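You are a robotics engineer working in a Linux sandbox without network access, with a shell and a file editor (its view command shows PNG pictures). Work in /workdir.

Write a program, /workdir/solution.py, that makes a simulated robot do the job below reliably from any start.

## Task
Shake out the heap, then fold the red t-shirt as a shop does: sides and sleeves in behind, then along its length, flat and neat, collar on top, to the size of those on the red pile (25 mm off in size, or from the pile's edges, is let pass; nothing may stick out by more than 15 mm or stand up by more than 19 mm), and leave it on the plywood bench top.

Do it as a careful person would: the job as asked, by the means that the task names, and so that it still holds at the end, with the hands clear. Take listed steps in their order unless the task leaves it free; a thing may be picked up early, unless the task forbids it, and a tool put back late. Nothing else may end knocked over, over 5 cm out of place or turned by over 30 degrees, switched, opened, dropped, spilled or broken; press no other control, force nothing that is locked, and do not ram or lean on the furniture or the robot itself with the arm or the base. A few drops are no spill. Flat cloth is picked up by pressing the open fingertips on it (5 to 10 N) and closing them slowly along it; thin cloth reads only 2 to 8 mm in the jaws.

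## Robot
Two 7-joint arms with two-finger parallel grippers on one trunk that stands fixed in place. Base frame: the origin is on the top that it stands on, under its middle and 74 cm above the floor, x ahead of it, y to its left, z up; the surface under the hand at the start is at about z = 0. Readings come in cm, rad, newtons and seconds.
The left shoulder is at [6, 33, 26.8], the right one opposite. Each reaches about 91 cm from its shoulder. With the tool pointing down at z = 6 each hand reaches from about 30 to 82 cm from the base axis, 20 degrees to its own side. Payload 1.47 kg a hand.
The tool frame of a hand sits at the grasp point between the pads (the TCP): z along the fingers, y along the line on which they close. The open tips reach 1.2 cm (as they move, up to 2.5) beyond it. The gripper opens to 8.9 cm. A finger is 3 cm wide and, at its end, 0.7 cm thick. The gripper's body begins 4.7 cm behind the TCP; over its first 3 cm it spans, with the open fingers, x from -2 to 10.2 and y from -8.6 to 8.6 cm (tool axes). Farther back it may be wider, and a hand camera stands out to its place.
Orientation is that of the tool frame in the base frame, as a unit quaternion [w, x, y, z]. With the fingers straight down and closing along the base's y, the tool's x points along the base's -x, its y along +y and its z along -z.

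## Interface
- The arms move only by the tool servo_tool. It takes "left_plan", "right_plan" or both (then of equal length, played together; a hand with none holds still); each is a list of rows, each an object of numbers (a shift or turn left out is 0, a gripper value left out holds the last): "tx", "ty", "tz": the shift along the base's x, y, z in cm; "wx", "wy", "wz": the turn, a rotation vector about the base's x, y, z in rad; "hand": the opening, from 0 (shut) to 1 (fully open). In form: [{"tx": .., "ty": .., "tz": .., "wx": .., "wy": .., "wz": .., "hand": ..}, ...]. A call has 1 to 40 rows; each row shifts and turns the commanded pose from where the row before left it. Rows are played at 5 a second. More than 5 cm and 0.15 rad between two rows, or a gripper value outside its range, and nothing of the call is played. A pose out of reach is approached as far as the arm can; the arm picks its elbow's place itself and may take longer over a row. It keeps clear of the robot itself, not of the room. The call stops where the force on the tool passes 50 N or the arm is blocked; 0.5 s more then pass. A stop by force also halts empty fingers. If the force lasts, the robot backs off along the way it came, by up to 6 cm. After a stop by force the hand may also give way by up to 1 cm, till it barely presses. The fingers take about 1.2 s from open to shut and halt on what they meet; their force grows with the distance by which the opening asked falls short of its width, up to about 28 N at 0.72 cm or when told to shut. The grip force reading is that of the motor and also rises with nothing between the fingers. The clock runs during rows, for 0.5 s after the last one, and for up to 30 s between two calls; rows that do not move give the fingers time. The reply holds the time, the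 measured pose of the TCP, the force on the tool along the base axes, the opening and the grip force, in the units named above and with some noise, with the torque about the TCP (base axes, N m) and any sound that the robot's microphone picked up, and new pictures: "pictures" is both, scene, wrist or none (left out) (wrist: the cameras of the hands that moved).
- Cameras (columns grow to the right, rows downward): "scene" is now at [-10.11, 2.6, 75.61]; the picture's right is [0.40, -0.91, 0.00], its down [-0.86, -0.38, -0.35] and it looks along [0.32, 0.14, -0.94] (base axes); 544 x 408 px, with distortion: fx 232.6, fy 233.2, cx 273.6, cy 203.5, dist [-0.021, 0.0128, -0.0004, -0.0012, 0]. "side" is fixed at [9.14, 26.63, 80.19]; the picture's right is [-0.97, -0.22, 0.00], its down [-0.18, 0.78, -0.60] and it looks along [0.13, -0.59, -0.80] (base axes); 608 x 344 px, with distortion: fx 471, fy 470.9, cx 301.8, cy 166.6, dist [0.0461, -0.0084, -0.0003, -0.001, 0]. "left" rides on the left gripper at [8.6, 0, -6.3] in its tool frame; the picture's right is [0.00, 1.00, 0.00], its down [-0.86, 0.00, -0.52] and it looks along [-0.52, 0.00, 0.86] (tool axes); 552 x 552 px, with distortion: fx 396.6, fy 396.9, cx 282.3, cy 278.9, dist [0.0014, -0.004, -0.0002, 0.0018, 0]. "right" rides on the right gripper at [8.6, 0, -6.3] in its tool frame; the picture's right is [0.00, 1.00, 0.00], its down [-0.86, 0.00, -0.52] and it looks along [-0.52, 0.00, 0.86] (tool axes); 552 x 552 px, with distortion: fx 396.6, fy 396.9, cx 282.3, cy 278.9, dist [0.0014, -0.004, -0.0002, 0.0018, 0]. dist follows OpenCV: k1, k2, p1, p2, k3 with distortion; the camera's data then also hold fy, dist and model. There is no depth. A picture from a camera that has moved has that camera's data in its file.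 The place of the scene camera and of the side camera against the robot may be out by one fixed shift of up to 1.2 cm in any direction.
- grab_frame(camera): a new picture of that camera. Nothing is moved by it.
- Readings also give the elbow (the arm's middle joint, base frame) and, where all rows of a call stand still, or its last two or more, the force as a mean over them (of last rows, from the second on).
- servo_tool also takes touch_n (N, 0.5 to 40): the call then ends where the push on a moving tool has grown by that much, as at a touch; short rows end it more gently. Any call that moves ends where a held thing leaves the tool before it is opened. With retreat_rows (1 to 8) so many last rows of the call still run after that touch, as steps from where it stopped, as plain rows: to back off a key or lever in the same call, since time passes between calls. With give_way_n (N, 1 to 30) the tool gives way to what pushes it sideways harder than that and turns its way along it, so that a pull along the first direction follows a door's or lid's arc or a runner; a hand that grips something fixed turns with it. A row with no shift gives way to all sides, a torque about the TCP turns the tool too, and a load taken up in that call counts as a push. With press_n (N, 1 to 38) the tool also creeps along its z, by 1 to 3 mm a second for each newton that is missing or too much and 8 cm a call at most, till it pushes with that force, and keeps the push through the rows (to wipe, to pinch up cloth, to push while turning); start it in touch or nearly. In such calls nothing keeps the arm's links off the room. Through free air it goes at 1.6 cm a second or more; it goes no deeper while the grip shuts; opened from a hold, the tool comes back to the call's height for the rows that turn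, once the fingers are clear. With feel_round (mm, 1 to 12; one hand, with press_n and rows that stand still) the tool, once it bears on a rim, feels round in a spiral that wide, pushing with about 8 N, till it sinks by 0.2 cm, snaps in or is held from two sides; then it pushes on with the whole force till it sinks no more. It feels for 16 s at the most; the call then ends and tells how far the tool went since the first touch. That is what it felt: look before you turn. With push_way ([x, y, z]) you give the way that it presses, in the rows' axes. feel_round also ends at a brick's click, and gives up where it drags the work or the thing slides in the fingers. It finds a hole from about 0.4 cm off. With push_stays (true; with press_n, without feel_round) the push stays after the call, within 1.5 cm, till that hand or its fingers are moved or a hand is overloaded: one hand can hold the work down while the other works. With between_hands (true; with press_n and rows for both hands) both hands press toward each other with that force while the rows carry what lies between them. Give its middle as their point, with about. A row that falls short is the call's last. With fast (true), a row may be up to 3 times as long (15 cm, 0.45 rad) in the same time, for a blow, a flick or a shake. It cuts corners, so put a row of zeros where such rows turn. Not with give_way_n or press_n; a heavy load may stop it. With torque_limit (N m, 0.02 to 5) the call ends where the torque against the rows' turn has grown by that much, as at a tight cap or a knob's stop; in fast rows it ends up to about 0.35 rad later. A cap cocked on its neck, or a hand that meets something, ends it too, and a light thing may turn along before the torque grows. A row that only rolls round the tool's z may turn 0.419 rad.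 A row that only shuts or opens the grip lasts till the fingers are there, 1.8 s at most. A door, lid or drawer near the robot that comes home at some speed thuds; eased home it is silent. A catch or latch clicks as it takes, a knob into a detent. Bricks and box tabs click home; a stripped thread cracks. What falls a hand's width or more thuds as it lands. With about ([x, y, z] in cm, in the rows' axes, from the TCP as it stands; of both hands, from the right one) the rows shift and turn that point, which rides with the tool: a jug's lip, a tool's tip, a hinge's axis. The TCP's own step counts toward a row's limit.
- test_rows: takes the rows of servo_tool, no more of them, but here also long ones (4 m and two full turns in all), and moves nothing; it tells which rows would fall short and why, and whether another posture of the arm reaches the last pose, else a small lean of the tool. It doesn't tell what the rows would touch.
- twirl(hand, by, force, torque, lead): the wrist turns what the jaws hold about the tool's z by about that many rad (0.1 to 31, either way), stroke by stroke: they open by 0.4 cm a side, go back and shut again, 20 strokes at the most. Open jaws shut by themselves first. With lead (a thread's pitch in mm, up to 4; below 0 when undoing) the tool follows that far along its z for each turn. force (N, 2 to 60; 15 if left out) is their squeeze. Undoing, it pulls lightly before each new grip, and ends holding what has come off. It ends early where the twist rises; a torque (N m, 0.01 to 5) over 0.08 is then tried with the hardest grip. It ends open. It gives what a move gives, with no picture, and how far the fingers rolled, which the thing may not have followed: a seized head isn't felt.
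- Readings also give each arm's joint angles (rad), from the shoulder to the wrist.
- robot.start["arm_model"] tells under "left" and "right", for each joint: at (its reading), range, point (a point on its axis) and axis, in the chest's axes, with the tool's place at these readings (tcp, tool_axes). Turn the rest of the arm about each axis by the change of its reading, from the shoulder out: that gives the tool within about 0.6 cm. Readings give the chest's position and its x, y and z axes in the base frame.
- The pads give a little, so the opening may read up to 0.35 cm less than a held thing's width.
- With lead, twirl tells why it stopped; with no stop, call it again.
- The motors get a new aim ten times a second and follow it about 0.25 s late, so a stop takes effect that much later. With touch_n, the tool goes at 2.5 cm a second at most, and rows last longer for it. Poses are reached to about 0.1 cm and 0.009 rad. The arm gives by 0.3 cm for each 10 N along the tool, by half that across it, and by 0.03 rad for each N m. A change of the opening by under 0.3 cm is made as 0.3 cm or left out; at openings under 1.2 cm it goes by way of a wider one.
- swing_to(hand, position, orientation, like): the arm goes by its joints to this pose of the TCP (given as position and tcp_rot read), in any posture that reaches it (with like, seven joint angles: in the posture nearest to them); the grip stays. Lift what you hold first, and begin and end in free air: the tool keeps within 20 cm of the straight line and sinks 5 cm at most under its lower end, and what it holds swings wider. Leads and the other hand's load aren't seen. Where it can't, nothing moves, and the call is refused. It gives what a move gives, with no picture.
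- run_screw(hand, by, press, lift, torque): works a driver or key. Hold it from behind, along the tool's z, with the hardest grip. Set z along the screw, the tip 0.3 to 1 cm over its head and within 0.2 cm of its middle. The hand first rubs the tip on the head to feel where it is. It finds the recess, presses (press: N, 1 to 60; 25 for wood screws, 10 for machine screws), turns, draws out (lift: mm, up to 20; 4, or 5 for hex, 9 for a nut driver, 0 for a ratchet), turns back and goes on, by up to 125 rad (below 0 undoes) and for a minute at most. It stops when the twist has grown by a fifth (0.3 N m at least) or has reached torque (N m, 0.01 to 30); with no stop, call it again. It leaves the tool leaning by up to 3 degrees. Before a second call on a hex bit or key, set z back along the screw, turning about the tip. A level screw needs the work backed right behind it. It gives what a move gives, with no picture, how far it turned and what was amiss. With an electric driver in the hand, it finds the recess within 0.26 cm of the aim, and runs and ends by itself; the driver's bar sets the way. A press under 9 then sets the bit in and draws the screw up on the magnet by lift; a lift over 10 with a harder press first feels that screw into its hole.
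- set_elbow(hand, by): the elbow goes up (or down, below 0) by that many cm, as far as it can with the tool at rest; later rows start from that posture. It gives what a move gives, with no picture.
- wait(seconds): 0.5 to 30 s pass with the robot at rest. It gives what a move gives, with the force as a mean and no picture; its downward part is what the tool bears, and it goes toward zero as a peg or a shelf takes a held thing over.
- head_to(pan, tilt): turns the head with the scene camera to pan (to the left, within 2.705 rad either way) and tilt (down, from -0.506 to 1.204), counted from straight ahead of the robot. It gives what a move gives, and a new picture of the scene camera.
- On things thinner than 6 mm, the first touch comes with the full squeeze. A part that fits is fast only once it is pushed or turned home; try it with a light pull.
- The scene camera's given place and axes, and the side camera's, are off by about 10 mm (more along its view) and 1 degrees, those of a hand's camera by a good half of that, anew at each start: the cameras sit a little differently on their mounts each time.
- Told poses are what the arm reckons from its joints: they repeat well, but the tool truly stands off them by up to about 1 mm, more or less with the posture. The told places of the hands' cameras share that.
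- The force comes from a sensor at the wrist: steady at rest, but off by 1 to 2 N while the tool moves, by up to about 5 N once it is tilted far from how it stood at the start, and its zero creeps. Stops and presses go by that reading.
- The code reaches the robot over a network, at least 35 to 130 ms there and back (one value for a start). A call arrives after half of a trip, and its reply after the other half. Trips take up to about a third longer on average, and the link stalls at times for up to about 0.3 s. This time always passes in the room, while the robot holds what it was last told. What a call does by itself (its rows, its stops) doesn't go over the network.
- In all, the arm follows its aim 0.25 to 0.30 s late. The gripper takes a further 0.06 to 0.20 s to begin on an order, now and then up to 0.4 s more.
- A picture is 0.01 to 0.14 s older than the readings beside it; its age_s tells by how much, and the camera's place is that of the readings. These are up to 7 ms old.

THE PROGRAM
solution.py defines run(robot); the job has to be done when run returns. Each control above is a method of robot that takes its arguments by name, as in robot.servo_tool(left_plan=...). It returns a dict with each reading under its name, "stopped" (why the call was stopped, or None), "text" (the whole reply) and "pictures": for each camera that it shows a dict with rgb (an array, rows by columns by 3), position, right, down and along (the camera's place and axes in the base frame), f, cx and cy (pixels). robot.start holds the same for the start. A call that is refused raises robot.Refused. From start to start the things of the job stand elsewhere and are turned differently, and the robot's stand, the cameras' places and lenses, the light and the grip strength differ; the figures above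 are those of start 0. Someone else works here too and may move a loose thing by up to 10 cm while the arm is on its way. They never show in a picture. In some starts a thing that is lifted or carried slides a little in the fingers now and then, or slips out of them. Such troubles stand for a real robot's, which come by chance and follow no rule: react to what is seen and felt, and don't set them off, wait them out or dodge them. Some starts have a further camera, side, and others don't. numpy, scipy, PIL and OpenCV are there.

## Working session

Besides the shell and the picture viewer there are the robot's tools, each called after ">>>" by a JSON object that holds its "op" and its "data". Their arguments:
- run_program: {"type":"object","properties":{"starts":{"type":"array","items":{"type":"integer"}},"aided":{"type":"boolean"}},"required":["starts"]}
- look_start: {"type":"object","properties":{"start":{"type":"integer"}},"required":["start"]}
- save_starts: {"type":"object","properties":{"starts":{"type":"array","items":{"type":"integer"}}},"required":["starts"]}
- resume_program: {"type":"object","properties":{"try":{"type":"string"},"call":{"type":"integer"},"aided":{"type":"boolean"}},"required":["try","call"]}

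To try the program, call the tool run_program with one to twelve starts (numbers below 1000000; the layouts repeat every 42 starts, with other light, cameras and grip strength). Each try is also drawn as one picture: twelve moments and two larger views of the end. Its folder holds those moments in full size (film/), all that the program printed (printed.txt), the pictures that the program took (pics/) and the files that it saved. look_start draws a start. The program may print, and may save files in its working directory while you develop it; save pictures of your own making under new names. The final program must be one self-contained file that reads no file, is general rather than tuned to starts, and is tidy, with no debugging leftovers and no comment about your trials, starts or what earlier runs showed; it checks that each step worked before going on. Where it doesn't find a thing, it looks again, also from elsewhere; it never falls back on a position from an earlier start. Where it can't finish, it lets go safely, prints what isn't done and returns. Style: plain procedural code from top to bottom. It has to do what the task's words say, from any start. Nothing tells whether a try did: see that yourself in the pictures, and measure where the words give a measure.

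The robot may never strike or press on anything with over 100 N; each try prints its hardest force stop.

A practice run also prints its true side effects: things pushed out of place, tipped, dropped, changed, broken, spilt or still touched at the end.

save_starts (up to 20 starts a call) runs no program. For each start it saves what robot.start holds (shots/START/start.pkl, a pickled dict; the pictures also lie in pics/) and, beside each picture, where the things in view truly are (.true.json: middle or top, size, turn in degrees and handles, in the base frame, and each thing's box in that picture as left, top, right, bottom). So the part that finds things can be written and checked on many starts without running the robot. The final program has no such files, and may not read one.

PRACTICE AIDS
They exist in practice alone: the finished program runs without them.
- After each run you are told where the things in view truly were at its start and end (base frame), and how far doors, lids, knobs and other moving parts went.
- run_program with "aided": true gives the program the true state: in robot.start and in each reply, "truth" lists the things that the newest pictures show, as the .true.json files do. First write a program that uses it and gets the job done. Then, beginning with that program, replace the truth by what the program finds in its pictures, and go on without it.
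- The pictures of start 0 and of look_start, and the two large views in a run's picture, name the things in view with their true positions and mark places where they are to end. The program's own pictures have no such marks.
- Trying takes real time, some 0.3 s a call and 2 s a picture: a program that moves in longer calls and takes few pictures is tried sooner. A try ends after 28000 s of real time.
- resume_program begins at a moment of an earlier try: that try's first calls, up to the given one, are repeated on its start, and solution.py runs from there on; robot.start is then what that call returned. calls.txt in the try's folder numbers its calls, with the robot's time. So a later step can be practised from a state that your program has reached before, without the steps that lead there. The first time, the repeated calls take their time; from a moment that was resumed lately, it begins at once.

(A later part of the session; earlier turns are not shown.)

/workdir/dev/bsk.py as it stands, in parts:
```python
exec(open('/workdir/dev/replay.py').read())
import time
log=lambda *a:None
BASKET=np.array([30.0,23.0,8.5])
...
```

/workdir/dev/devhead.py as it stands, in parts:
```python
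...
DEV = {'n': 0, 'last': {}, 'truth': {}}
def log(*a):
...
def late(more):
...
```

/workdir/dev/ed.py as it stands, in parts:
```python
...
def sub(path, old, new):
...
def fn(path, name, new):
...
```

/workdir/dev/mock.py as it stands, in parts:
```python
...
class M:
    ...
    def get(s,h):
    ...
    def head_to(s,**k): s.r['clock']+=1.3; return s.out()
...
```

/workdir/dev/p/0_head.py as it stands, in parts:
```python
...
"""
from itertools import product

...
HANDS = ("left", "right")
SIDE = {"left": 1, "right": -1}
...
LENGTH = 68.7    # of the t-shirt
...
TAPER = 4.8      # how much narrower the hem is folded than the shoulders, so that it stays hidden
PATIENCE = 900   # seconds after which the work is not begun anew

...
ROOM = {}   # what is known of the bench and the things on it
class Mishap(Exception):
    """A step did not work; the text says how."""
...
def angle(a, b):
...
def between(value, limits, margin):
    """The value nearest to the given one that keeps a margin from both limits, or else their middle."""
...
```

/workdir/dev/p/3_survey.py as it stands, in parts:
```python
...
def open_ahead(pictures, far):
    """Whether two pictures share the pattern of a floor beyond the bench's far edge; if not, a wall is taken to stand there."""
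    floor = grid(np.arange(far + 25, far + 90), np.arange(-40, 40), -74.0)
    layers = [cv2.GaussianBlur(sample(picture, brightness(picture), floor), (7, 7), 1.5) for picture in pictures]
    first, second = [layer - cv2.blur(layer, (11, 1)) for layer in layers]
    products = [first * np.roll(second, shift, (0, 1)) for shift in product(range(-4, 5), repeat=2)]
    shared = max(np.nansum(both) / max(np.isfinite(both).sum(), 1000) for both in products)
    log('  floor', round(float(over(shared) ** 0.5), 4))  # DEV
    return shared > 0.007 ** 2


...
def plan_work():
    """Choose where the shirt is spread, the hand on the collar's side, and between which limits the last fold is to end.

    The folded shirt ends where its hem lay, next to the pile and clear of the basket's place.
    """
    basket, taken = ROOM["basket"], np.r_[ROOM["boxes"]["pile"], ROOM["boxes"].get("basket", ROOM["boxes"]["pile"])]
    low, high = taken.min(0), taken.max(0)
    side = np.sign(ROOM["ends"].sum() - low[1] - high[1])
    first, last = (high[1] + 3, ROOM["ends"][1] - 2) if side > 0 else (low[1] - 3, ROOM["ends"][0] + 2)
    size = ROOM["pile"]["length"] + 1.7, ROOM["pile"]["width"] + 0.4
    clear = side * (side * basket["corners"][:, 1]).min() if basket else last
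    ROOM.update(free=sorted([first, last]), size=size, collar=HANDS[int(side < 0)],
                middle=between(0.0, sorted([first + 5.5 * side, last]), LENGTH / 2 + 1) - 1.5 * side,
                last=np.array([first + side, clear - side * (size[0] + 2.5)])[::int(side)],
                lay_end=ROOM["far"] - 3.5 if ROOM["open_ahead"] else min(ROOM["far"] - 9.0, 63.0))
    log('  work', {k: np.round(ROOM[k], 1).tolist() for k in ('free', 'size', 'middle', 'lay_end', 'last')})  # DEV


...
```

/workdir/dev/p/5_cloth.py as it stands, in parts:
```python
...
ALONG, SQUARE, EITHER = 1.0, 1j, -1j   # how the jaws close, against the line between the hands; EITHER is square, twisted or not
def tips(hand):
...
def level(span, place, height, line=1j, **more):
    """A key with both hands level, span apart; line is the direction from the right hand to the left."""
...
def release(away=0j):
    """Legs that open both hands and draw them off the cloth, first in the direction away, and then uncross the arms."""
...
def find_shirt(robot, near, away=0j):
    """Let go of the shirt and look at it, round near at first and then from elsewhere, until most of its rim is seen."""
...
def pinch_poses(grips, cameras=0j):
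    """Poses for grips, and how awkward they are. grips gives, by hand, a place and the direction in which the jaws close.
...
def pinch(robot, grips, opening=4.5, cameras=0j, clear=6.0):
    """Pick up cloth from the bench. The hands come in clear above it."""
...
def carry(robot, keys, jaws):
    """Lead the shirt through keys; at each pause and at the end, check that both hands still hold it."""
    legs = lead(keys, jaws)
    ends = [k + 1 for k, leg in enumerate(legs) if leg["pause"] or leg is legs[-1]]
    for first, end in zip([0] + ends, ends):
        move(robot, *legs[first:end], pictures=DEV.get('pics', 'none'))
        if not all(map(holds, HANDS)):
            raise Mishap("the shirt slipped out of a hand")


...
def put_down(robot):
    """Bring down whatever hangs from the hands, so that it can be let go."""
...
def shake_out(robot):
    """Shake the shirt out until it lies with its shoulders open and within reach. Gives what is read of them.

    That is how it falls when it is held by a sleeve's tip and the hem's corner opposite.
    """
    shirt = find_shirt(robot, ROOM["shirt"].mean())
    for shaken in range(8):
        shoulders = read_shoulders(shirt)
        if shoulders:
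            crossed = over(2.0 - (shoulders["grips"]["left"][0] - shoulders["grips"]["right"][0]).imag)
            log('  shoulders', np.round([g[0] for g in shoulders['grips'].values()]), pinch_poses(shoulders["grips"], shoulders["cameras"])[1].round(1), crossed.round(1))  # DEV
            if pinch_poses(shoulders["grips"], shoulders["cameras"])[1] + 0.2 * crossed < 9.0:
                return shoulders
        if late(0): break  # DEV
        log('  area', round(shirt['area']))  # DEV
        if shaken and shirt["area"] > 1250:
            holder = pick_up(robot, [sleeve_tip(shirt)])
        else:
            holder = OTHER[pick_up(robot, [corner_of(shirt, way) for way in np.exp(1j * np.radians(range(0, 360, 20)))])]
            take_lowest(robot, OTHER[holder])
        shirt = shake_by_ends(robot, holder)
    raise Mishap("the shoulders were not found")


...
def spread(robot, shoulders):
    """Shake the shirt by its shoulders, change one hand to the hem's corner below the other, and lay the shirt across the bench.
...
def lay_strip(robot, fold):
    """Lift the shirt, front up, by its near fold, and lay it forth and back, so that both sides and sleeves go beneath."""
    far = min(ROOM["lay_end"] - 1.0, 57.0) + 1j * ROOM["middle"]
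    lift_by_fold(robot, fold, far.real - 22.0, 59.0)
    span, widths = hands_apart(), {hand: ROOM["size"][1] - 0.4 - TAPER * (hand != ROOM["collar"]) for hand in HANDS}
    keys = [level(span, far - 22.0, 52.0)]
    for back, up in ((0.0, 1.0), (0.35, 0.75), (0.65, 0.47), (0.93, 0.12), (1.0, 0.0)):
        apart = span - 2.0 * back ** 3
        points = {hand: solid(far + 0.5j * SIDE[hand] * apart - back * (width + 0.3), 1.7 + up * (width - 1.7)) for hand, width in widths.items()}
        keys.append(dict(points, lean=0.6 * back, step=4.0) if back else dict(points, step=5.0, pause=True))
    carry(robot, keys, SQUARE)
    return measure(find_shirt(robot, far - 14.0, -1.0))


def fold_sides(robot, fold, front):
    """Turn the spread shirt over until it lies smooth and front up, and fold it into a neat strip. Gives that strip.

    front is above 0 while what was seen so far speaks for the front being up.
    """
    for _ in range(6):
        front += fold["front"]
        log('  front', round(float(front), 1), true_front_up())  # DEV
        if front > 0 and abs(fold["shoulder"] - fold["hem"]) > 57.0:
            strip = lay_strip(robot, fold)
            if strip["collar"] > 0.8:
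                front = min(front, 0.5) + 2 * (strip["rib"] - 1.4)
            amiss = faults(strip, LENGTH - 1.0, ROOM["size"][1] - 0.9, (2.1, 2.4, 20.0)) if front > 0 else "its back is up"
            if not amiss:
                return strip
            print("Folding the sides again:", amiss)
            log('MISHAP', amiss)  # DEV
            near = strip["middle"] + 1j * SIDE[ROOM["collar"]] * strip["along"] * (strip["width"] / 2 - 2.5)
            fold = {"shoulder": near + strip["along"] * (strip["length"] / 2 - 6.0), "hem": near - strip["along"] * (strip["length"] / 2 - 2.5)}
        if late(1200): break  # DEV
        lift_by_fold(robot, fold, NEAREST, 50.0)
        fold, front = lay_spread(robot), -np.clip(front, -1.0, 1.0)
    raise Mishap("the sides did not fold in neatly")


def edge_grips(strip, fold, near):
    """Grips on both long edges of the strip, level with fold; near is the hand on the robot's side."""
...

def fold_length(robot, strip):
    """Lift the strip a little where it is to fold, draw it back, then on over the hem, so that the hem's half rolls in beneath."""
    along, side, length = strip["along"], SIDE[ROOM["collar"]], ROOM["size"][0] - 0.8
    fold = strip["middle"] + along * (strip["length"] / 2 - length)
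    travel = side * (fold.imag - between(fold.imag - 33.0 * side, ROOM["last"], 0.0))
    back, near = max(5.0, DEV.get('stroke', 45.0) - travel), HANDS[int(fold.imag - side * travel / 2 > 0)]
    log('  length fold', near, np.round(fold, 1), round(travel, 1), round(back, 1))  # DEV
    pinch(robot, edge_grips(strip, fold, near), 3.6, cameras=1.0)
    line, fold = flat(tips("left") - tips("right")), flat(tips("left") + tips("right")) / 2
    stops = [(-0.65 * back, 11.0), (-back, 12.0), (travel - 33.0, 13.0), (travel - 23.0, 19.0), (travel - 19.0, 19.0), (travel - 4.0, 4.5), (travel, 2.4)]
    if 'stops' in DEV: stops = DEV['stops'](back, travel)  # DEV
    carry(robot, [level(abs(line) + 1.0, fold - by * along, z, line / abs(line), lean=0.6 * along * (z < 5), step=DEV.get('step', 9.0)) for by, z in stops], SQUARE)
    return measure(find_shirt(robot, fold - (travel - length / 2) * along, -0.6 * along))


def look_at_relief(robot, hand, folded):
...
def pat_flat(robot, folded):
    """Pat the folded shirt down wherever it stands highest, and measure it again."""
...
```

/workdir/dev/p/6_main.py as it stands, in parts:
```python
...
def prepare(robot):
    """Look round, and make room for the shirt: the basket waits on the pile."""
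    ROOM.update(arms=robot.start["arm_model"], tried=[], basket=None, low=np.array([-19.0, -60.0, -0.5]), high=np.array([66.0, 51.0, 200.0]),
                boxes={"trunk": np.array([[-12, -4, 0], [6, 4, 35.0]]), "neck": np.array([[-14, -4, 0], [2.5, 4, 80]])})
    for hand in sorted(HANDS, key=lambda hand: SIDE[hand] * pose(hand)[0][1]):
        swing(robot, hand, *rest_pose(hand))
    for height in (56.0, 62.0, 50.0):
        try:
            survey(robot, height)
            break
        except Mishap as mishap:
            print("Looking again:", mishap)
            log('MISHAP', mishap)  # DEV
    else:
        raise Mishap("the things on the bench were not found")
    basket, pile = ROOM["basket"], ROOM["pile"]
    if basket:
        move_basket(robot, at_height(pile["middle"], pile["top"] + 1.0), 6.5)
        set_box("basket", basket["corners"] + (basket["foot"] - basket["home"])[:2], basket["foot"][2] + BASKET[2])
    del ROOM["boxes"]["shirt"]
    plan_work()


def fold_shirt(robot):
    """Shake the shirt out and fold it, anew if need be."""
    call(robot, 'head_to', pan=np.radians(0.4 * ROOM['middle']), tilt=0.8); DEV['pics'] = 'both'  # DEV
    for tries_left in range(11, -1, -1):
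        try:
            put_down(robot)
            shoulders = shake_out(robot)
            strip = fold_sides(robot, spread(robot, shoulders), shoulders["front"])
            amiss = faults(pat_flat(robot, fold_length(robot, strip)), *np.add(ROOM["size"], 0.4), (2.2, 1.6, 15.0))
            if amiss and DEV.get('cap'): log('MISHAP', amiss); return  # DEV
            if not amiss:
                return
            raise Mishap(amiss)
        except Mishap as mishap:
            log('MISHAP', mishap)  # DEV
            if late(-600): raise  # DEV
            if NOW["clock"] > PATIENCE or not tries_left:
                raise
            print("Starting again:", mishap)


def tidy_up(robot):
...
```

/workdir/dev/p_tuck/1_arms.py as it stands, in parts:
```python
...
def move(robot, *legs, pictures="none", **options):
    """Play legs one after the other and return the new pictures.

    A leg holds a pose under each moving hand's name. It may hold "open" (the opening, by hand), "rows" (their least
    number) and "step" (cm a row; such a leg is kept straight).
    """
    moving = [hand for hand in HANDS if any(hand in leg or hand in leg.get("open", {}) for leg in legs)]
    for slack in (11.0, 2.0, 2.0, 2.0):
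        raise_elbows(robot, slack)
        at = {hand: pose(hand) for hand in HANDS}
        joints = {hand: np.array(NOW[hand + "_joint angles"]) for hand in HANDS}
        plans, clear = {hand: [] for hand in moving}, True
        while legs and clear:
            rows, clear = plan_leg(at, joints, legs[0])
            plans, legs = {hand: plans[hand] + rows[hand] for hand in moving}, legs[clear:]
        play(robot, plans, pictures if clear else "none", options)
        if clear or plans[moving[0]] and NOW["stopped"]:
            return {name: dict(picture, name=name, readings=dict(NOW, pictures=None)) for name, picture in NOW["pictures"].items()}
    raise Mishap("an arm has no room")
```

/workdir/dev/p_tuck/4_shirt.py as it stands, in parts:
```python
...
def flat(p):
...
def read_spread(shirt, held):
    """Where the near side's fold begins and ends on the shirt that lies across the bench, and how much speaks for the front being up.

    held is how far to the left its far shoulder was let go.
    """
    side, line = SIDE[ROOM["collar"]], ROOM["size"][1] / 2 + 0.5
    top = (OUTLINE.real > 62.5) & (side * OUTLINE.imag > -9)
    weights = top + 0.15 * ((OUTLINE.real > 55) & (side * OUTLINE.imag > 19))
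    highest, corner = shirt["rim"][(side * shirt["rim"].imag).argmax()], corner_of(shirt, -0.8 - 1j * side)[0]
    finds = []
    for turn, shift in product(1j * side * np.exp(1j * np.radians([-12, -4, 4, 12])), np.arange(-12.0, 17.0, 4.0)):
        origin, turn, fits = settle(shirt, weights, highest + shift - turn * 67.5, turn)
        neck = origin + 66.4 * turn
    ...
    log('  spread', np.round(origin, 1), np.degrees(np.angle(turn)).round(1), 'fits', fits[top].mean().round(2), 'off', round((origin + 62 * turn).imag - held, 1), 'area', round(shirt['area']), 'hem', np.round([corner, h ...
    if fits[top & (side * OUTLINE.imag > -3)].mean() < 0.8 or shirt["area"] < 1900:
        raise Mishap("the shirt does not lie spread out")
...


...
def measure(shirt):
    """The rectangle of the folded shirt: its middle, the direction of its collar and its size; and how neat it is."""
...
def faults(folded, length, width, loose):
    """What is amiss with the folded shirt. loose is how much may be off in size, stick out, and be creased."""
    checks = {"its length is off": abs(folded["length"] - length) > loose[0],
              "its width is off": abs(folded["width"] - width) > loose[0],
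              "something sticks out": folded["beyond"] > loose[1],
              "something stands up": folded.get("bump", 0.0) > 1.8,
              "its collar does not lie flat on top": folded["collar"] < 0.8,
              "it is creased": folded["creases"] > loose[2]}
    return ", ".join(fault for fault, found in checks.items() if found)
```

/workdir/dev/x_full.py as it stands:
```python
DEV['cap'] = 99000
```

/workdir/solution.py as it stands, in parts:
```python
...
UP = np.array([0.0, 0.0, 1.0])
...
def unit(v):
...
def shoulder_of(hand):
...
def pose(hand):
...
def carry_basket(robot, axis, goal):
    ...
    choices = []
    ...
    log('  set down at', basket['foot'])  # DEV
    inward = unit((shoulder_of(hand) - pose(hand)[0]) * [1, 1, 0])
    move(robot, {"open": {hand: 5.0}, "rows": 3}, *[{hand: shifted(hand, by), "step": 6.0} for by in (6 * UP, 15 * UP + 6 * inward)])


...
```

```bash
cd /workdir; export OPENBLAS_NUM_THREADS=1; python3 - <<'E'
exec(open('dev/ed.py').read())
M='dev/p/6_main.py'
sub(S,"0.007 ** 2","0.006 ** 2")
sub(S,"ROOM.update(free=sorted([first, last]), size=size, collar=","ROOM.update(free=sorted([first, last]), size=size, strip=size[1] - 0.5, collar=")
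sub(R,'shirt["area"] < 1900','shirt["area"] < 1700')
sub(H,"from itertools import product","import time\nfrom itertools import product")
sub(H,"PATIENCE = 900   # seconds after which the work is not begun anew","PATIENCE = 11400   # seconds of real time after which the work is given up")
sub(A,'''    moving = [hand for hand in HANDS if any(''','''    if time.monotonic() > ROOM["deadline"]:
        raise Mishap("the time ran out")
    moving = [hand for hand in HANDS if any(''')
sub(C,"        if late(0): break  # DEV\n","")
sub(C,"        if late(1200): break  # DEV\n","")
sub(C,"pictures=DEV.get('pics', 'none'))","pictures='none')")
sub(C,", pictures='none')",")")
sub(C,'{hand: ROOM["size"][1] - 0.4 - TAPER','{hand: ROOM["strip"] - TAPER')
sub(C,'''    for _ in range(6):
        front +=''','''    width = ROOM["size"][1] - 1.1
    for _ in range(8):
        front +=''')
sub(C,'''            amiss = faults(strip, LENGTH - 1.0, ROOM["size"][1] - 0.9, (2.1, 2.4, 20.0)) if''','''            if strip["beyond"] < 2.4:
                ROOM["strip"] += 0.5 * np.clip(width - strip["width"], -3.0, 3.0)
            amiss = faults(strip, LENGTH - 1.0, width, (3.0, 1.9, 2.4, 20.0)) if''')
fn(C,'fold_length','''def fold_length(robot, strip):
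    """Lift the strip a little where it is to fold, draw it back, then on over the hem, so that the hem's half rolls in beneath."""
    along, side, length = strip["along"], SIDE[ROOM["collar"]], ROOM["size"][0] - 0.8
    fold = strip["middle"] + along * (strip["length"] / 2 - length)
    travel = side * (fold.imag - between(fold.imag - 33.0 * side, ROOM["last"], 0.0))
    near = HANDS[int(fold.imag - side * travel / 2 > 0)]
    back = next((by for by in np.arange(min(57.0 - travel, 24.0), 7.0, -2.0)
                 if pinch_poses(edge_grips(strip, fold + by * along, near), 1.0)[1] < 6.0), 7.0)
    log('  length fold', near, np.round(fold, 1), round(travel, 1), round(back, 1))  # DEV
    pinch(robot, edge_grips(strip, fold, near), 3.6, cameras=1.0)
    line, fold = flat(tips("left") - tips("right")), flat(tips("left") + tips("right")) / 2
    stops = [(-0.65 * back, 11.0), (-back, 12.0), (travel - 33.0, 13.0), (travel - 23.0, 19.0), (travel - 19.0, 19.0), (travel - 4.0, 4.5), (travel, 2.4)]
    carry(robot, [level(abs(line) + 1.0, fold - by * along, z, line / abs(line), lean=0.6 * along * (z < 5), step=6.5) for by, z in stops], SQUARE)
    return measure(find_shirt(robot, fold - (travel - length / 2) * along, -0.6 * along))
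''')
sub(R,'''loose is how much may be off in size, stick out, and be creased."""''','''loose is how much may be off in length and in width, stick out, and be creased."""''')
sub(R,'abs(folded["width"] - width) > loose[0]','abs(folded["width"] - width) > loose[1]')
sub(R,'folded["beyond"] > loose[1]','folded["beyond"] > loose[2]')
sub(R,'folded["creases"] > loose[2]','folded["creases"] > loose[3]')
sub(M,'''    ROOM.update(arms=robot.start["arm_model"], tried=[], basket=None, low=np.array([-19.0, -60.0, -0.5]), high=np.array([66.0, 51.0, 200.0]),
''','''    ROOM.update(arms=robot.start["arm_model"], deadline=time.monotonic() + PATIENCE, tried=[], basket=None,
                low=np.array([-19.0, -60.0, -0.5]), high=np.array([66.0, 51.0, 200.0]),
''')
fn(M,'fold_shirt','''def fold_shirt(robot):
    """Shake the shirt out and fold it, anew if need be. Gives how it lies then."""
    size = np.add(ROOM["size"], (0.4, 0.6))
    for tries_left in range(11, -1, -1):
        try:
            put_down(robot)
            shoulders = shake_out(robot)
            folded = fold_length(robot, fold_sides(robot, spread(robot, shoulders), shoulders["front"]))
            amiss = faults(folded, *size, (3.2, 2.8, 2.6, 25.0))
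            if not amiss:
                folded = pat_flat(robot, folded)
                amiss = faults(folded, *size, (2.0, 2.0, 1.6, 15.0))
            if amiss:
                raise Mishap(amiss)
            return folded
        except Mishap as mishap:
            log('MISHAP', mishap)  # DEV
            if not tries_left or ROOM["deadline"] - time.monotonic() < 0.2 * PATIENCE:
                raise
            print("Starting again:", mishap)
''')
sub(M,'''    put_down(robot)
    move(robot, *release(), {hand''','''    ROOM["deadline"] = np.inf
    put_down(robot)
    move(robot, *release(), {hand''')
sub(M,'''        fold_shirt(robot)
        print("The t-shirt is folded.")''','''        folded = fold_shirt(robot)
        print(f"The t-shirt is folded to {folded['length']:.1f} by {folded['width']:.1f} cm;",
              f"it sticks out by {folded['beyond']:.1f} cm and stands up by {folded['bump']:.1f} cm at the most.")''')
s=open(M).read().rstrip('\n')+"\n    if 'middle' in ROOM: robot.head_to(pan=float(np.angle(ROOM['shirt'].mean() + 10)), tilt=0.95)  # DEV\n"
open(M,'w').write(s)
E
echo "" > dev/x_full.py; dev/mk.sh dev/x_full.py; cat dev/mm.sh; grep -n "late(\|DEV" dev/p/*.py | grep -v '# DEV' ; (MD=/tmp/mock1 W=1 N=9 timeout 280 dev/mm.sh 1 19 6 17 > /tmp/m1.txt 2>&1 &) ; MD=/tmp/mock2 W=-1 N=9 timeout 280 dev/mm.sh 23 11 25 39 > /tmp/m2.txt 2>&1; sleep 8; cat /tmp/m1.txt /tmp/m2.txt | cut -c1-170
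```

```text
#!/bin/bash
cd /workdir; for s in "$@"; do echo "== $s"; timeout 200 python3 dev/mock.py $s /workdir/dev/patch_full.py 2>&1 | tail -3; grep -E '!!|WARN|MISHAP|ROOMLESS|length fold' ${MD:-/tmp/mock}/log.txt | sed "s/'//g" | cut -c1-230| head -${N:-14}; grep '^#' ${MD:-/tmp/mock}/log.txt | tail -1; done
dev/p/4_shirt.py:45:    seen = cv2.dilate(np.isnan(reds).astype(np.uint8), np.ones((7, 7), np.uint8))[cells] == 0
== 1
Starting again: the shirt has no straight sides
Starting again: the shirt has no straight sides
Not done: the t-shirt is not folded as asked; the shirt has no straight sides
  length fold left (42.7-4.1j) 33.0 24.0
  !! {arms: (1.2, 8)} of 17
#75 [   11 cpu 11.4] 179.2 17rows carry<fold_length<fold_shirt  WARN {l clash: 6.0, r clash: 6.0} 
  !! {arms: (0.4, 4)} of 17
#76 [   11 cpu 11.5] 183.2 17rows look_down<find_shirt<fold_length<fold_shirt  WARN {l clash: 3.4, r clash: 3.4} 
MISHAP the shirt has no straight sides
#110 [   18 cpu 18.0] 264.6 14rows carry<shake<spread<fold_shirt  WARN {l short: 3.7} 
#112 [   18 cpu 18.1] 269.4 14rows draw_taut<shake<spread<fold_shirt  WARN {l short: 4.7} 
  length fold left (42.7-4.1j) 33.0 24.0
#750 [  123 cpu 121.6] 1833.2 head_to    
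== 19
Starting again: the shirt has no straight sides
Starting again: the shirt has no straight sides
Not done: the t-shirt is not folded as asked; the shirt has no straight sides
  length fold right (41.3+2j) 33.0 24.0
#68 [   10 cpu 10.2] 168.6 13rows pinch<fold_length<fold_shirt  WARN {l clash: 3.1, r clash: 3.1} 
#69 [   10 cpu 10.2] 170.0 4rows pinch<fold_length<fold_shirt  WARN {l clash: 2.5, r clash: 2.5} 
#70 [   10 cpu 10.6] 174.4 19rows carry<fold_length<fold_shirt  WARN {l clash: 3.5, r clash: 3.5} 
MISHAP the shirt has no straight sides
  ROOMLESS draw_taut shake left [22. 30. 52.] [22. 37. 52.] [0.5 1.2] [-10. -11.] 0.0
  ROOMLESS draw_taut shake right [ 22. -34.  52.] [ 22. -41.  52.] [0. 0.] [-1.  0.] 0.0
#108 [   18 cpu 17.7] 275.5 set_elbow draw_taut<shake<lift_by_fold<fold_sides  WARN {l walls: 1.2} 
  length fold right (41.3+2j) 33.0 24.0
#683 [  113 cpu 112.5] 1749.7 head_to    
== 6
== 23
  ROOMLESS draw_taut shake_by_ends left [ 40. -12.  61.] [40. -1. 61.] [0.  0.  0.9] [13. 13. 13.] 0.0
  ROOMLESS draw_taut shake_by_ends right [ 40. -70.  61.] [ 40. -81.  61.] [0. 0. 0.] [ 7.  9. 12.] 0.0
#86 [   16 cpu 16.3] 219.4 7rows draw_taut<shake_by_ends<shake_out<fold_shirt  WARN {l walls: 0.9} 
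MISHAP the shoulders were not found
#235 [   49 cpu 48.5] 624.7 23rows draw_taut<shake_by_ends<shake_out<fold_shirt  WARN {l short: 4.3} 
MISHAP the shoulders were not found
  ROOMLESS draw_taut shake_by_ends left [ 40. -12.  61.] [40. -1. 61.] [0.  0.  1.4] [14. 14. 13.] 0.0
  ROOMLESS draw_taut shake_by_ends right [ 40. -70.  61.] [ 40. -81.  61.] [0. 0. 0.] [ 8. 10. 11.] 0.0
#279 [   59 cpu 58.2] 740.8 7rows draw_taut<shake_by_ends<shake_out<fold_shirt  WARN {l walls: 1.4} 
#944 [  200 cpu 197.1] 2529.4 9rows carry<lay<shake_by_ends<shake_out   
== 11
```

```bash
cd /workdir; pkill -f mock.py; cat dev/patch_full.py
```

```text
exec(open('/workdir/dev/patch_survey.py').read())
_S={'last':'heap','n':0,'w':int(os.environ.get('W',1)),'looks':0}
def find_basket(robot,near):
    look_closely(robot,near,near[2]); return near,_b['axis']
_full=np.r_[CUT, CUT[-2:0:-1].conj()]
def _frames():
    f=sys._getframe(1); d={}
    while f: d.setdefault(f.f_code.co_name,f.f_locals); f=f.f_back
    return d
def _shape():
    F=_frames(); m,f=ROOM['middle']+1.5*SIDE[ROOM['collar']],ROOM['lay_end']
    if 'take_lowest' in F:
        c=F['take_lowest']; t=c['travel']; d=t/abs(t); n=c['start']+4*d
        return [n,n+25*d+12j*d,n+25*d-12j*d]
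    if 'take_trailing' in F:
        c=F['spread']; s,y,x=c['side'],c['hem'].imag,c['hem'].real
        return [x+1j*(y+23*s),x+1j*(y-23*s),27+1j*(y-20*s),27+1j*(y+23*s)]
    if 'shake_by_ends' in F:
        y=F['shake_by_ends']['y']; w=_S['w']
        if os.environ.get('HEM')=='1': return np.array([f+37j,f-5+37j,f-10+24j,24+24j,24-23j,f-10-24j,f-5-37j,f-37j])+1j*y
        if os.environ.get('HEM')=='2': return np.array([f+35j*w,f-36+8j*w,f-18-14j*w,f-15-35j*w,f-35j*w])+1j*y
        t=np.exp(1j*w*np.radians(139))
        P=(_full-(25-6.4j*w))*t+1j*y; P+=26-P.real.min()
        return np.clip(P.real,12,f)+1j*P.imag
    if 'shake_by_hem' in F:
        P=26+68.7-_full+1j*between(0.0, ROOM['free'], 28.0)
        return np.clip(P.real,12,f)+1j*P.imag
    if 'lay_spread' in F:
        w=SIDE[ROOM['collar']]
        P=50+1j*m+(_full-34.3)*1j*w
        return np.clip(P.real,22.5,f)+1j*P.imag
    if 'lay_strip' in F:
        w=SIDE[ROOM['collar']]; f=F['lay_strip']['far'].real
        P=f-14.2+1j*m+(_full-34.3)*1j*w
        return np.clip(P.real,f-28.5,f)+1j*P.imag
    if 'fold_across' in F:
        c=F['fold_across']; l=c['length']/2+.3; _S['pack']=c['fold']-(c['travel']-l+.3)*c['along']+1j*np.array([-l-14j,-l+14j,l+14j,l-14j]); return _S['pack']
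    if 'pat_flat' in F: return _S['pack']
    h=flat(np.array(ROBOT.th['red t-shirt']['centre'])); return h+12*np.exp(1j*np.arange(0,6.2,.7))
def merged(pictures,quality,points):
    P=(np.array(_shape())-flat(points[0,0]))*4
    m=np.zeros(points.shape[:2],np.uint8); cv2.fillPoly(m,[np.round(np.c_[P.imag,P.real]).astype(np.int32)],1)
    return m.astype(float)
def seam_depth(*a): return 8.0
def neck_rib(*a):
    F=_frames(); return 0.0 if 'read_shoulders' in F or 'spread' in F else 4.0
def creases(*a): return 5.0
def relief(pictures,f):
    _S['pat']=_S.get('pat',0)+1
    own=flat(grid(np.arange(-16.5,16.6,.5),np.arange(-12.4,12.5,.5),0)).ravel()
    return f['middle']+f['along']*own, 1+(own.real<4)*(2+0.08*abs(own.imag))*(_S['pat']<2)
_faults=faults
def faults(f,*a): return _faults(dict(f,collar=1.0,beyond=0,width=a[1]),*a)
def true_front_up(): return None
def log_grip(h): pass
_st=M.servo_tool
def _servo(s,**k):
    if k.get('touch_n') in (2.5,4.5):
        F=_frames(); L=(75 if 'shake_by_ends' in F else 47 if 'shake_by_hem' in F else 64 if 'lift_by_fold' in F else 60 if F['shake']['jaws']==SQUARE else 42)
        n=max(1,int(L-np.linalg.norm(tips('left')-tips('right'))))
        for h in HANDS: k[h+'_plan']=k[h+'_plan'][:n]
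    if k.get('touch_n')==7.0:
        for h in HANDS:
            if h+'_plan' in k: k[h+'_plan']=k[h+'_plan'][:5]
    r=_st(s,**k)
    r['pictures']={h:{'rgb':None,'position':tips(h)} for h in HANDS if h+'_plan' in k} if k.get('pictures') in('wrist','both') else {}
    r.pop('truth',None)
    return r
M.servo_tool=_servo
for h in HANDS: ROBOT.r[h+'_grasp_force']=0
_lc=look_closely
def look_closely(*a,**k):
    r=_lc(*a,**k)
    for h in HANDS: ROBOT.r[h+'_grasp_force']=NOW[h+'_grasp_force']=0
    return r
_lr=look_round
def look_round(*a):
    r=_lr(*a)
    for h in HANDS: ROBOT.r[h+'_grasp_force']=NOW[h+'_grasp_force']=0
    return r
if os.environ.get('ROWS'):
    _put=M.put
    def _pp(s,h,p,R,q=None):
        e,pts=_put(s,h,p,R,q)
        _S[h]=_S.get(h,0)+1
        if DEV['n'] in eval(os.environ['ROWS']) and _S[h]%2==0 and h[0] in os.environ.get('H','lr'):
            log('   row',h[0],np.round(p),'fing',np.round(R[:,2],1),'cam',np.round(R[:,0],1),'q',np.round(s.r[h+'_joint angles'],1),'model',np.round(posture(h,np.array(p),R)[2],1),round(float(posture(h,np.array(p),R)[1])),round(e,1))
        return e,pts
    M.put=_pp
```

```bash
cd /workdir; export OPENBLAS_NUM_THREADS=1; sed -i "s/'fold_across'/'fold_length'/g" dev/patch_full.py; echo "PATIENCE=24" >> dev/patch_full.py; (MD=/tmp/mock1 W=1 N=7 timeout 100 dev/mm.sh 1 6 23 > /tmp/m1.txt 2>&1 &) ; MD=/tmp/mock2 W=-1 N=7 timeout 100 dev/mm.sh 11 25 39 > /tmp/m2.txt 2>&1; sleep 4; cat /tmp/m1.txt /tmp/m2.txt | cut -c1-170
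```

```text
== 1
The t-shirt is folded to 38.8 by 28.0 cm; it sticks out by 0.0 cm and stands up by 0.0 cm at the most.
  length fold left (42.7-4.1j) 33.0 24.0
  !! {arms: (1.2, 8)} of 17
#75 [   10 cpu 10.1] 179.2 17rows carry<fold_length<fold_shirt  WARN {l clash: 6.0, r clash: 6.0} 
  !! {arms: (0.4, 4)} of 17
#76 [   10 cpu 10.2] 183.2 17rows look_down<find_shirt<fold_length<fold_shirt  WARN {l clash: 3.4, r clash: 3.4} 
#105 [   11 cpu 11.7] 236.3 head_to    
== 6
The t-shirt is folded to 38.8 by 28.0 cm; it sticks out by 0.0 cm and stands up by 0.0 cm at the most.
  length fold left (41.3-35.5j) 36.4 10.6
#66 [    9 cpu 8.8] 159.0 14rows pinch<fold_length<fold_shirt  WARN {l clash: 2.2, r clash: 2.2} 
#68 [    9 cpu 9.0] 164.0 15rows carry<fold_length<fold_shirt  WARN {l basket/12: 1.3} 
#69 [    9 cpu 9.1] 167.2 13rows look_down<find_shirt<fold_length<fold_shirt  WARN {l basket/12: 2.3} 
#76 [   10 cpu 9.7] 180.1 26rows pat_flat<fold_shirt  WARN {r basket/12: 1.4} 
#97 [   10 cpu 10.5] 219.4 head_to    
== 23
The t-shirt is folded to 38.8 by 28.0 cm; it sticks out by 0.0 cm and stands up by 0.0 cm at the most.
  length fold left (41.2-37.8j) 33.0 8.0
#67 [    9 cpu 8.8] 162.2 14rows pinch<fold_length<fold_shirt  WARN {l clash: 2.3, r clash: 2.3} 
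  !! {right short: (1.7, 10)} of 11
#89 [   10 cpu 10.3] 208.1 11rows carry_basket<move_basket<tidy_up  WARN {r short: 12.2} 
  !! {right short: (0.3, 0)} of 3
  ROOMLESS carry_basket move_basket right [ 32. -53.  12.] [ 27. -50.  21.] [0.  1.4 4. ] [ -8. -11. -13.] 0.0
#95 [   10 cpu 10.6] 221.3 4rows carry_basket<move_basket<tidy_up  WARN {r walls: 4.0} 
#101 [   11 cpu 10.8] 229.70000000000002 head_to    
== 11
The t-shirt is folded to 38.5 by 28.0 cm; it sticks out by 0.0 cm and stands up by 0.0 cm at the most.
#13 [    1 cpu 0.8] 26.6 13rows carry_basket<move_basket<prepare  WARN {l shirt/12: 3.3} 
#14 [    1 cpu 0.8] 27.4 1rows carry_basket<move_basket<prepare  WARN {l shirt/12: 3.3} 
#15 [    1 cpu 0.9] 32.6 23rows carry_basket<move_basket<prepare  WARN {l shirt/12: 1.6} 
  length fold right (41.3+4j) 33.0 24.0
  !! {arms: (1.7, 9)} of 13
#74 [   10 cpu 9.7] 177.1 13rows pinch<fold_length<fold_shirt  WARN {l clash: 7.0, r clash: 7.0} 
  !! {arms: (1.1, 0)} of 4
#107 [   12 cpu 11.7] 244.5 head_to    
== 25
The t-shirt is folded to 38.5 by 28.0 cm; it sticks out by 0.0 cm and stands up by 0.0 cm at the most.
#32 [    4 cpu 4.1] 74.6 21rows draw_taut<shake_by_ends<shake_out<fold_shirt  WARN {r short: 3.8} 
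#33 [    4 cpu 4.5] 78.2 15rows carry<shake<shake_by_ends<shake_out  WARN {r short: 2.6} 
  length fold left (41.2-19j) 33.0 24.0
  ROOMLESS look_at_relief pat_flat right [ 33. -21.  59.] [ 35. -11.  39.] [0. 0. 0. 0. 0. 0. 0. 0. 0. 1.] [ -3.  -1.   0.   1.   1.   0.  -1.  -4.  -7. -11.] 0.0
#69 [    9 cpu 9.2] 169.7 4rows look_at_relief<pat_flat<fold_shirt  WARN {r walls: 1.0} 
#94 [   10 cpu 10.4] 217.1 6rows carry_basket<move_basket<tidy_up  WARN {r short: 2.6} 
#99 [   10 cpu 10.6] 224.3 head_to    
== 39
The t-shirt is folded to 38.8 by 28.0 cm; it sticks out by 0.0 cm and stands up by 0.0 cm at the most.
#39 [    5 cpu 5.1] 92.3 14rows look_down<find_shirt<shake_by_ends<shake_out  WARN {r short: 5.2} 
  !! {arms: (0.2, 6)} of 10
#47 [    6 cpu 6.0] 115.0 10rows pinch<take_trailing<spread<fold_shirt  WARN {l clash: 2.2, r clash: 2.2} 
  length fold left (41.2-24.7j) 33.0 22.0
#66 [    9 cpu 8.8] 165.8 14rows pinch<fold_length<fold_shirt  WARN {l trunk/3: 2.2} 
#69 [    9 cpu 9.2] 172.7 17rows carry<fold_length<fold_shirt  WARN {l short: 3.6} 
  ROOMLESS look_at_relief pat_flat right [ 27. -11.   9.] [ 35. -15.  39.] [0.  0.  0.  0.  0.  0.  0.  0.  1.4] [  3.   4.   3.   2.   1.  -2.  -5.  -8. -11.] 0.0
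#101 [   11 cpu 10.8] 234.5 head_to    
```

```bash
cd /workdir; export OPENBLAS_NUM_THREADS=1; python3 - <<'E'
exec(open('dev/ed.py').read())
sub(S,'''    inward = unit((shoulder_of(hand) - pose(hand)[0]) * [1, 1, 0])
''','''    inward = (shoulder_of(hand) - pose(hand)[0]) * [1, 1, 0]
    inward = unit(inward) * np.clip(np.linalg.norm(inward) - 50.0, 0.0, 6.0)
''')
sub(S,"15 * UP + 6 * inward","15 * UP + inward")
E
sed -i 's/time\.monotonic()/time.time()/g' dev/p/*.py; grep -n "time\.time" dev/p/*.py | cut -c1-140; dev/mk.sh dev/x_full.py; rm -rf dev/p_034; cp -r dev/p dev/p_034; cp solution.py dev/sol_034.py
cat > dev/final.sh <<'E'
#!/bin/bash
cd /workdir; cat dev/p/[0-8]_*.py | grep -v '# DEV$' > ${1:-solution.py}
E
chmod +x dev/final.sh; dev/final.sh /tmp/final.py; grep -n "DEV\|log(\|log_grip\|truth\|late(" /tmp/final.py; python3 -m pyflakes /tmp/final.py 2>&1 | head; (MD=/tmp/mock1 W=1 N=4 timeout 60 dev/mm.sh 23 > /tmp/m1.txt 2>&1 &); sed 's/PATIENCE=24/PATIENCE=7/' dev/patch_full.py > /tmp/patch_t.py;  MD=/tmp/mock2 W=1 timeout 60 python3 dev/mock.py 1 /tmp/patch_t.py 2>&1 | tail -3; tail -4 /tmp/mock2/log.txt | cut -c1-100; sleep 4; cut -c1-150 /tmp/m1.txt; grep -n "^PATIENCE" solution.py
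```

```text
dev/p/1_arms.py:288:    if time.time() > ROOM["deadline"]:
dev/p/6_main.py:7:    ROOM.update(arms=robot.start["arm_model"], deadline=time.time() + PATIENCE, tried=[], basket=None,
dev/p/6_main.py:46:            if not tries_left or ROOM["deadline"] - time.time() < 0.2 * PATIENCE:
419:        picture["colours"] = np.log(cv2.GaussianBlur(picture["rgb"].astype(np.float32), (0, 0), 0.8) + 4)
719:    seen = cv2.dilate(np.isnan(reds).astype(np.uint8), np.ones((7, 7), np.uint8))[cells] == 0
903:    shades = [np.log(picture["rgb"].astype(np.float32) @ np.float32([0.7, 0.2, 0.1]) + 4) for picture in pictures]
python3.13: No module named pyflakes
Not done: the t-shirt is not folded as asked; the time ran out
    l [39.79, 20.77, 48.68] F [0.0, 0.0, 0.0] w 0.4/25 q [0.7, -0.3, -0.3, 1.6, -0.1, 1.9, 0.2] el [
#70 [    8 cpu 8.1] 159.0 3rows tidy_up   
    l [43.0, 31.0, 34.01] F [0.0, 0.0, 0.0] w 0.4/0 q [0.6, -0.4, -0.4, 2.1, -0.2, 1.4, 0.2] el [1, 
#71 [    8 cpu 8.1] 160.3 head_to    
== 23
The t-shirt is folded to 38.8 by 28.0 cm; it sticks out by 0.0 cm and stands up by 0.0 cm at the most.
  length fold left (41.2-37.8j) 33.0 8.0
#67 [    9 cpu 8.8] 162.2 14rows pinch<fold_length<fold_shirt  WARN {l clash: 2.3, r clash: 2.3} 
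  !! {right short: (1.7, 10)} of 11
#89 [   10 cpu 10.2] 208.1 11rows carry_basket<move_basket<tidy_up  WARN {r short: 12.2} 
#100 [   10 cpu 10.7] 228.9 head_to    
22:PATIENCE = 11400   # seconds of real time after which the work is given up
```

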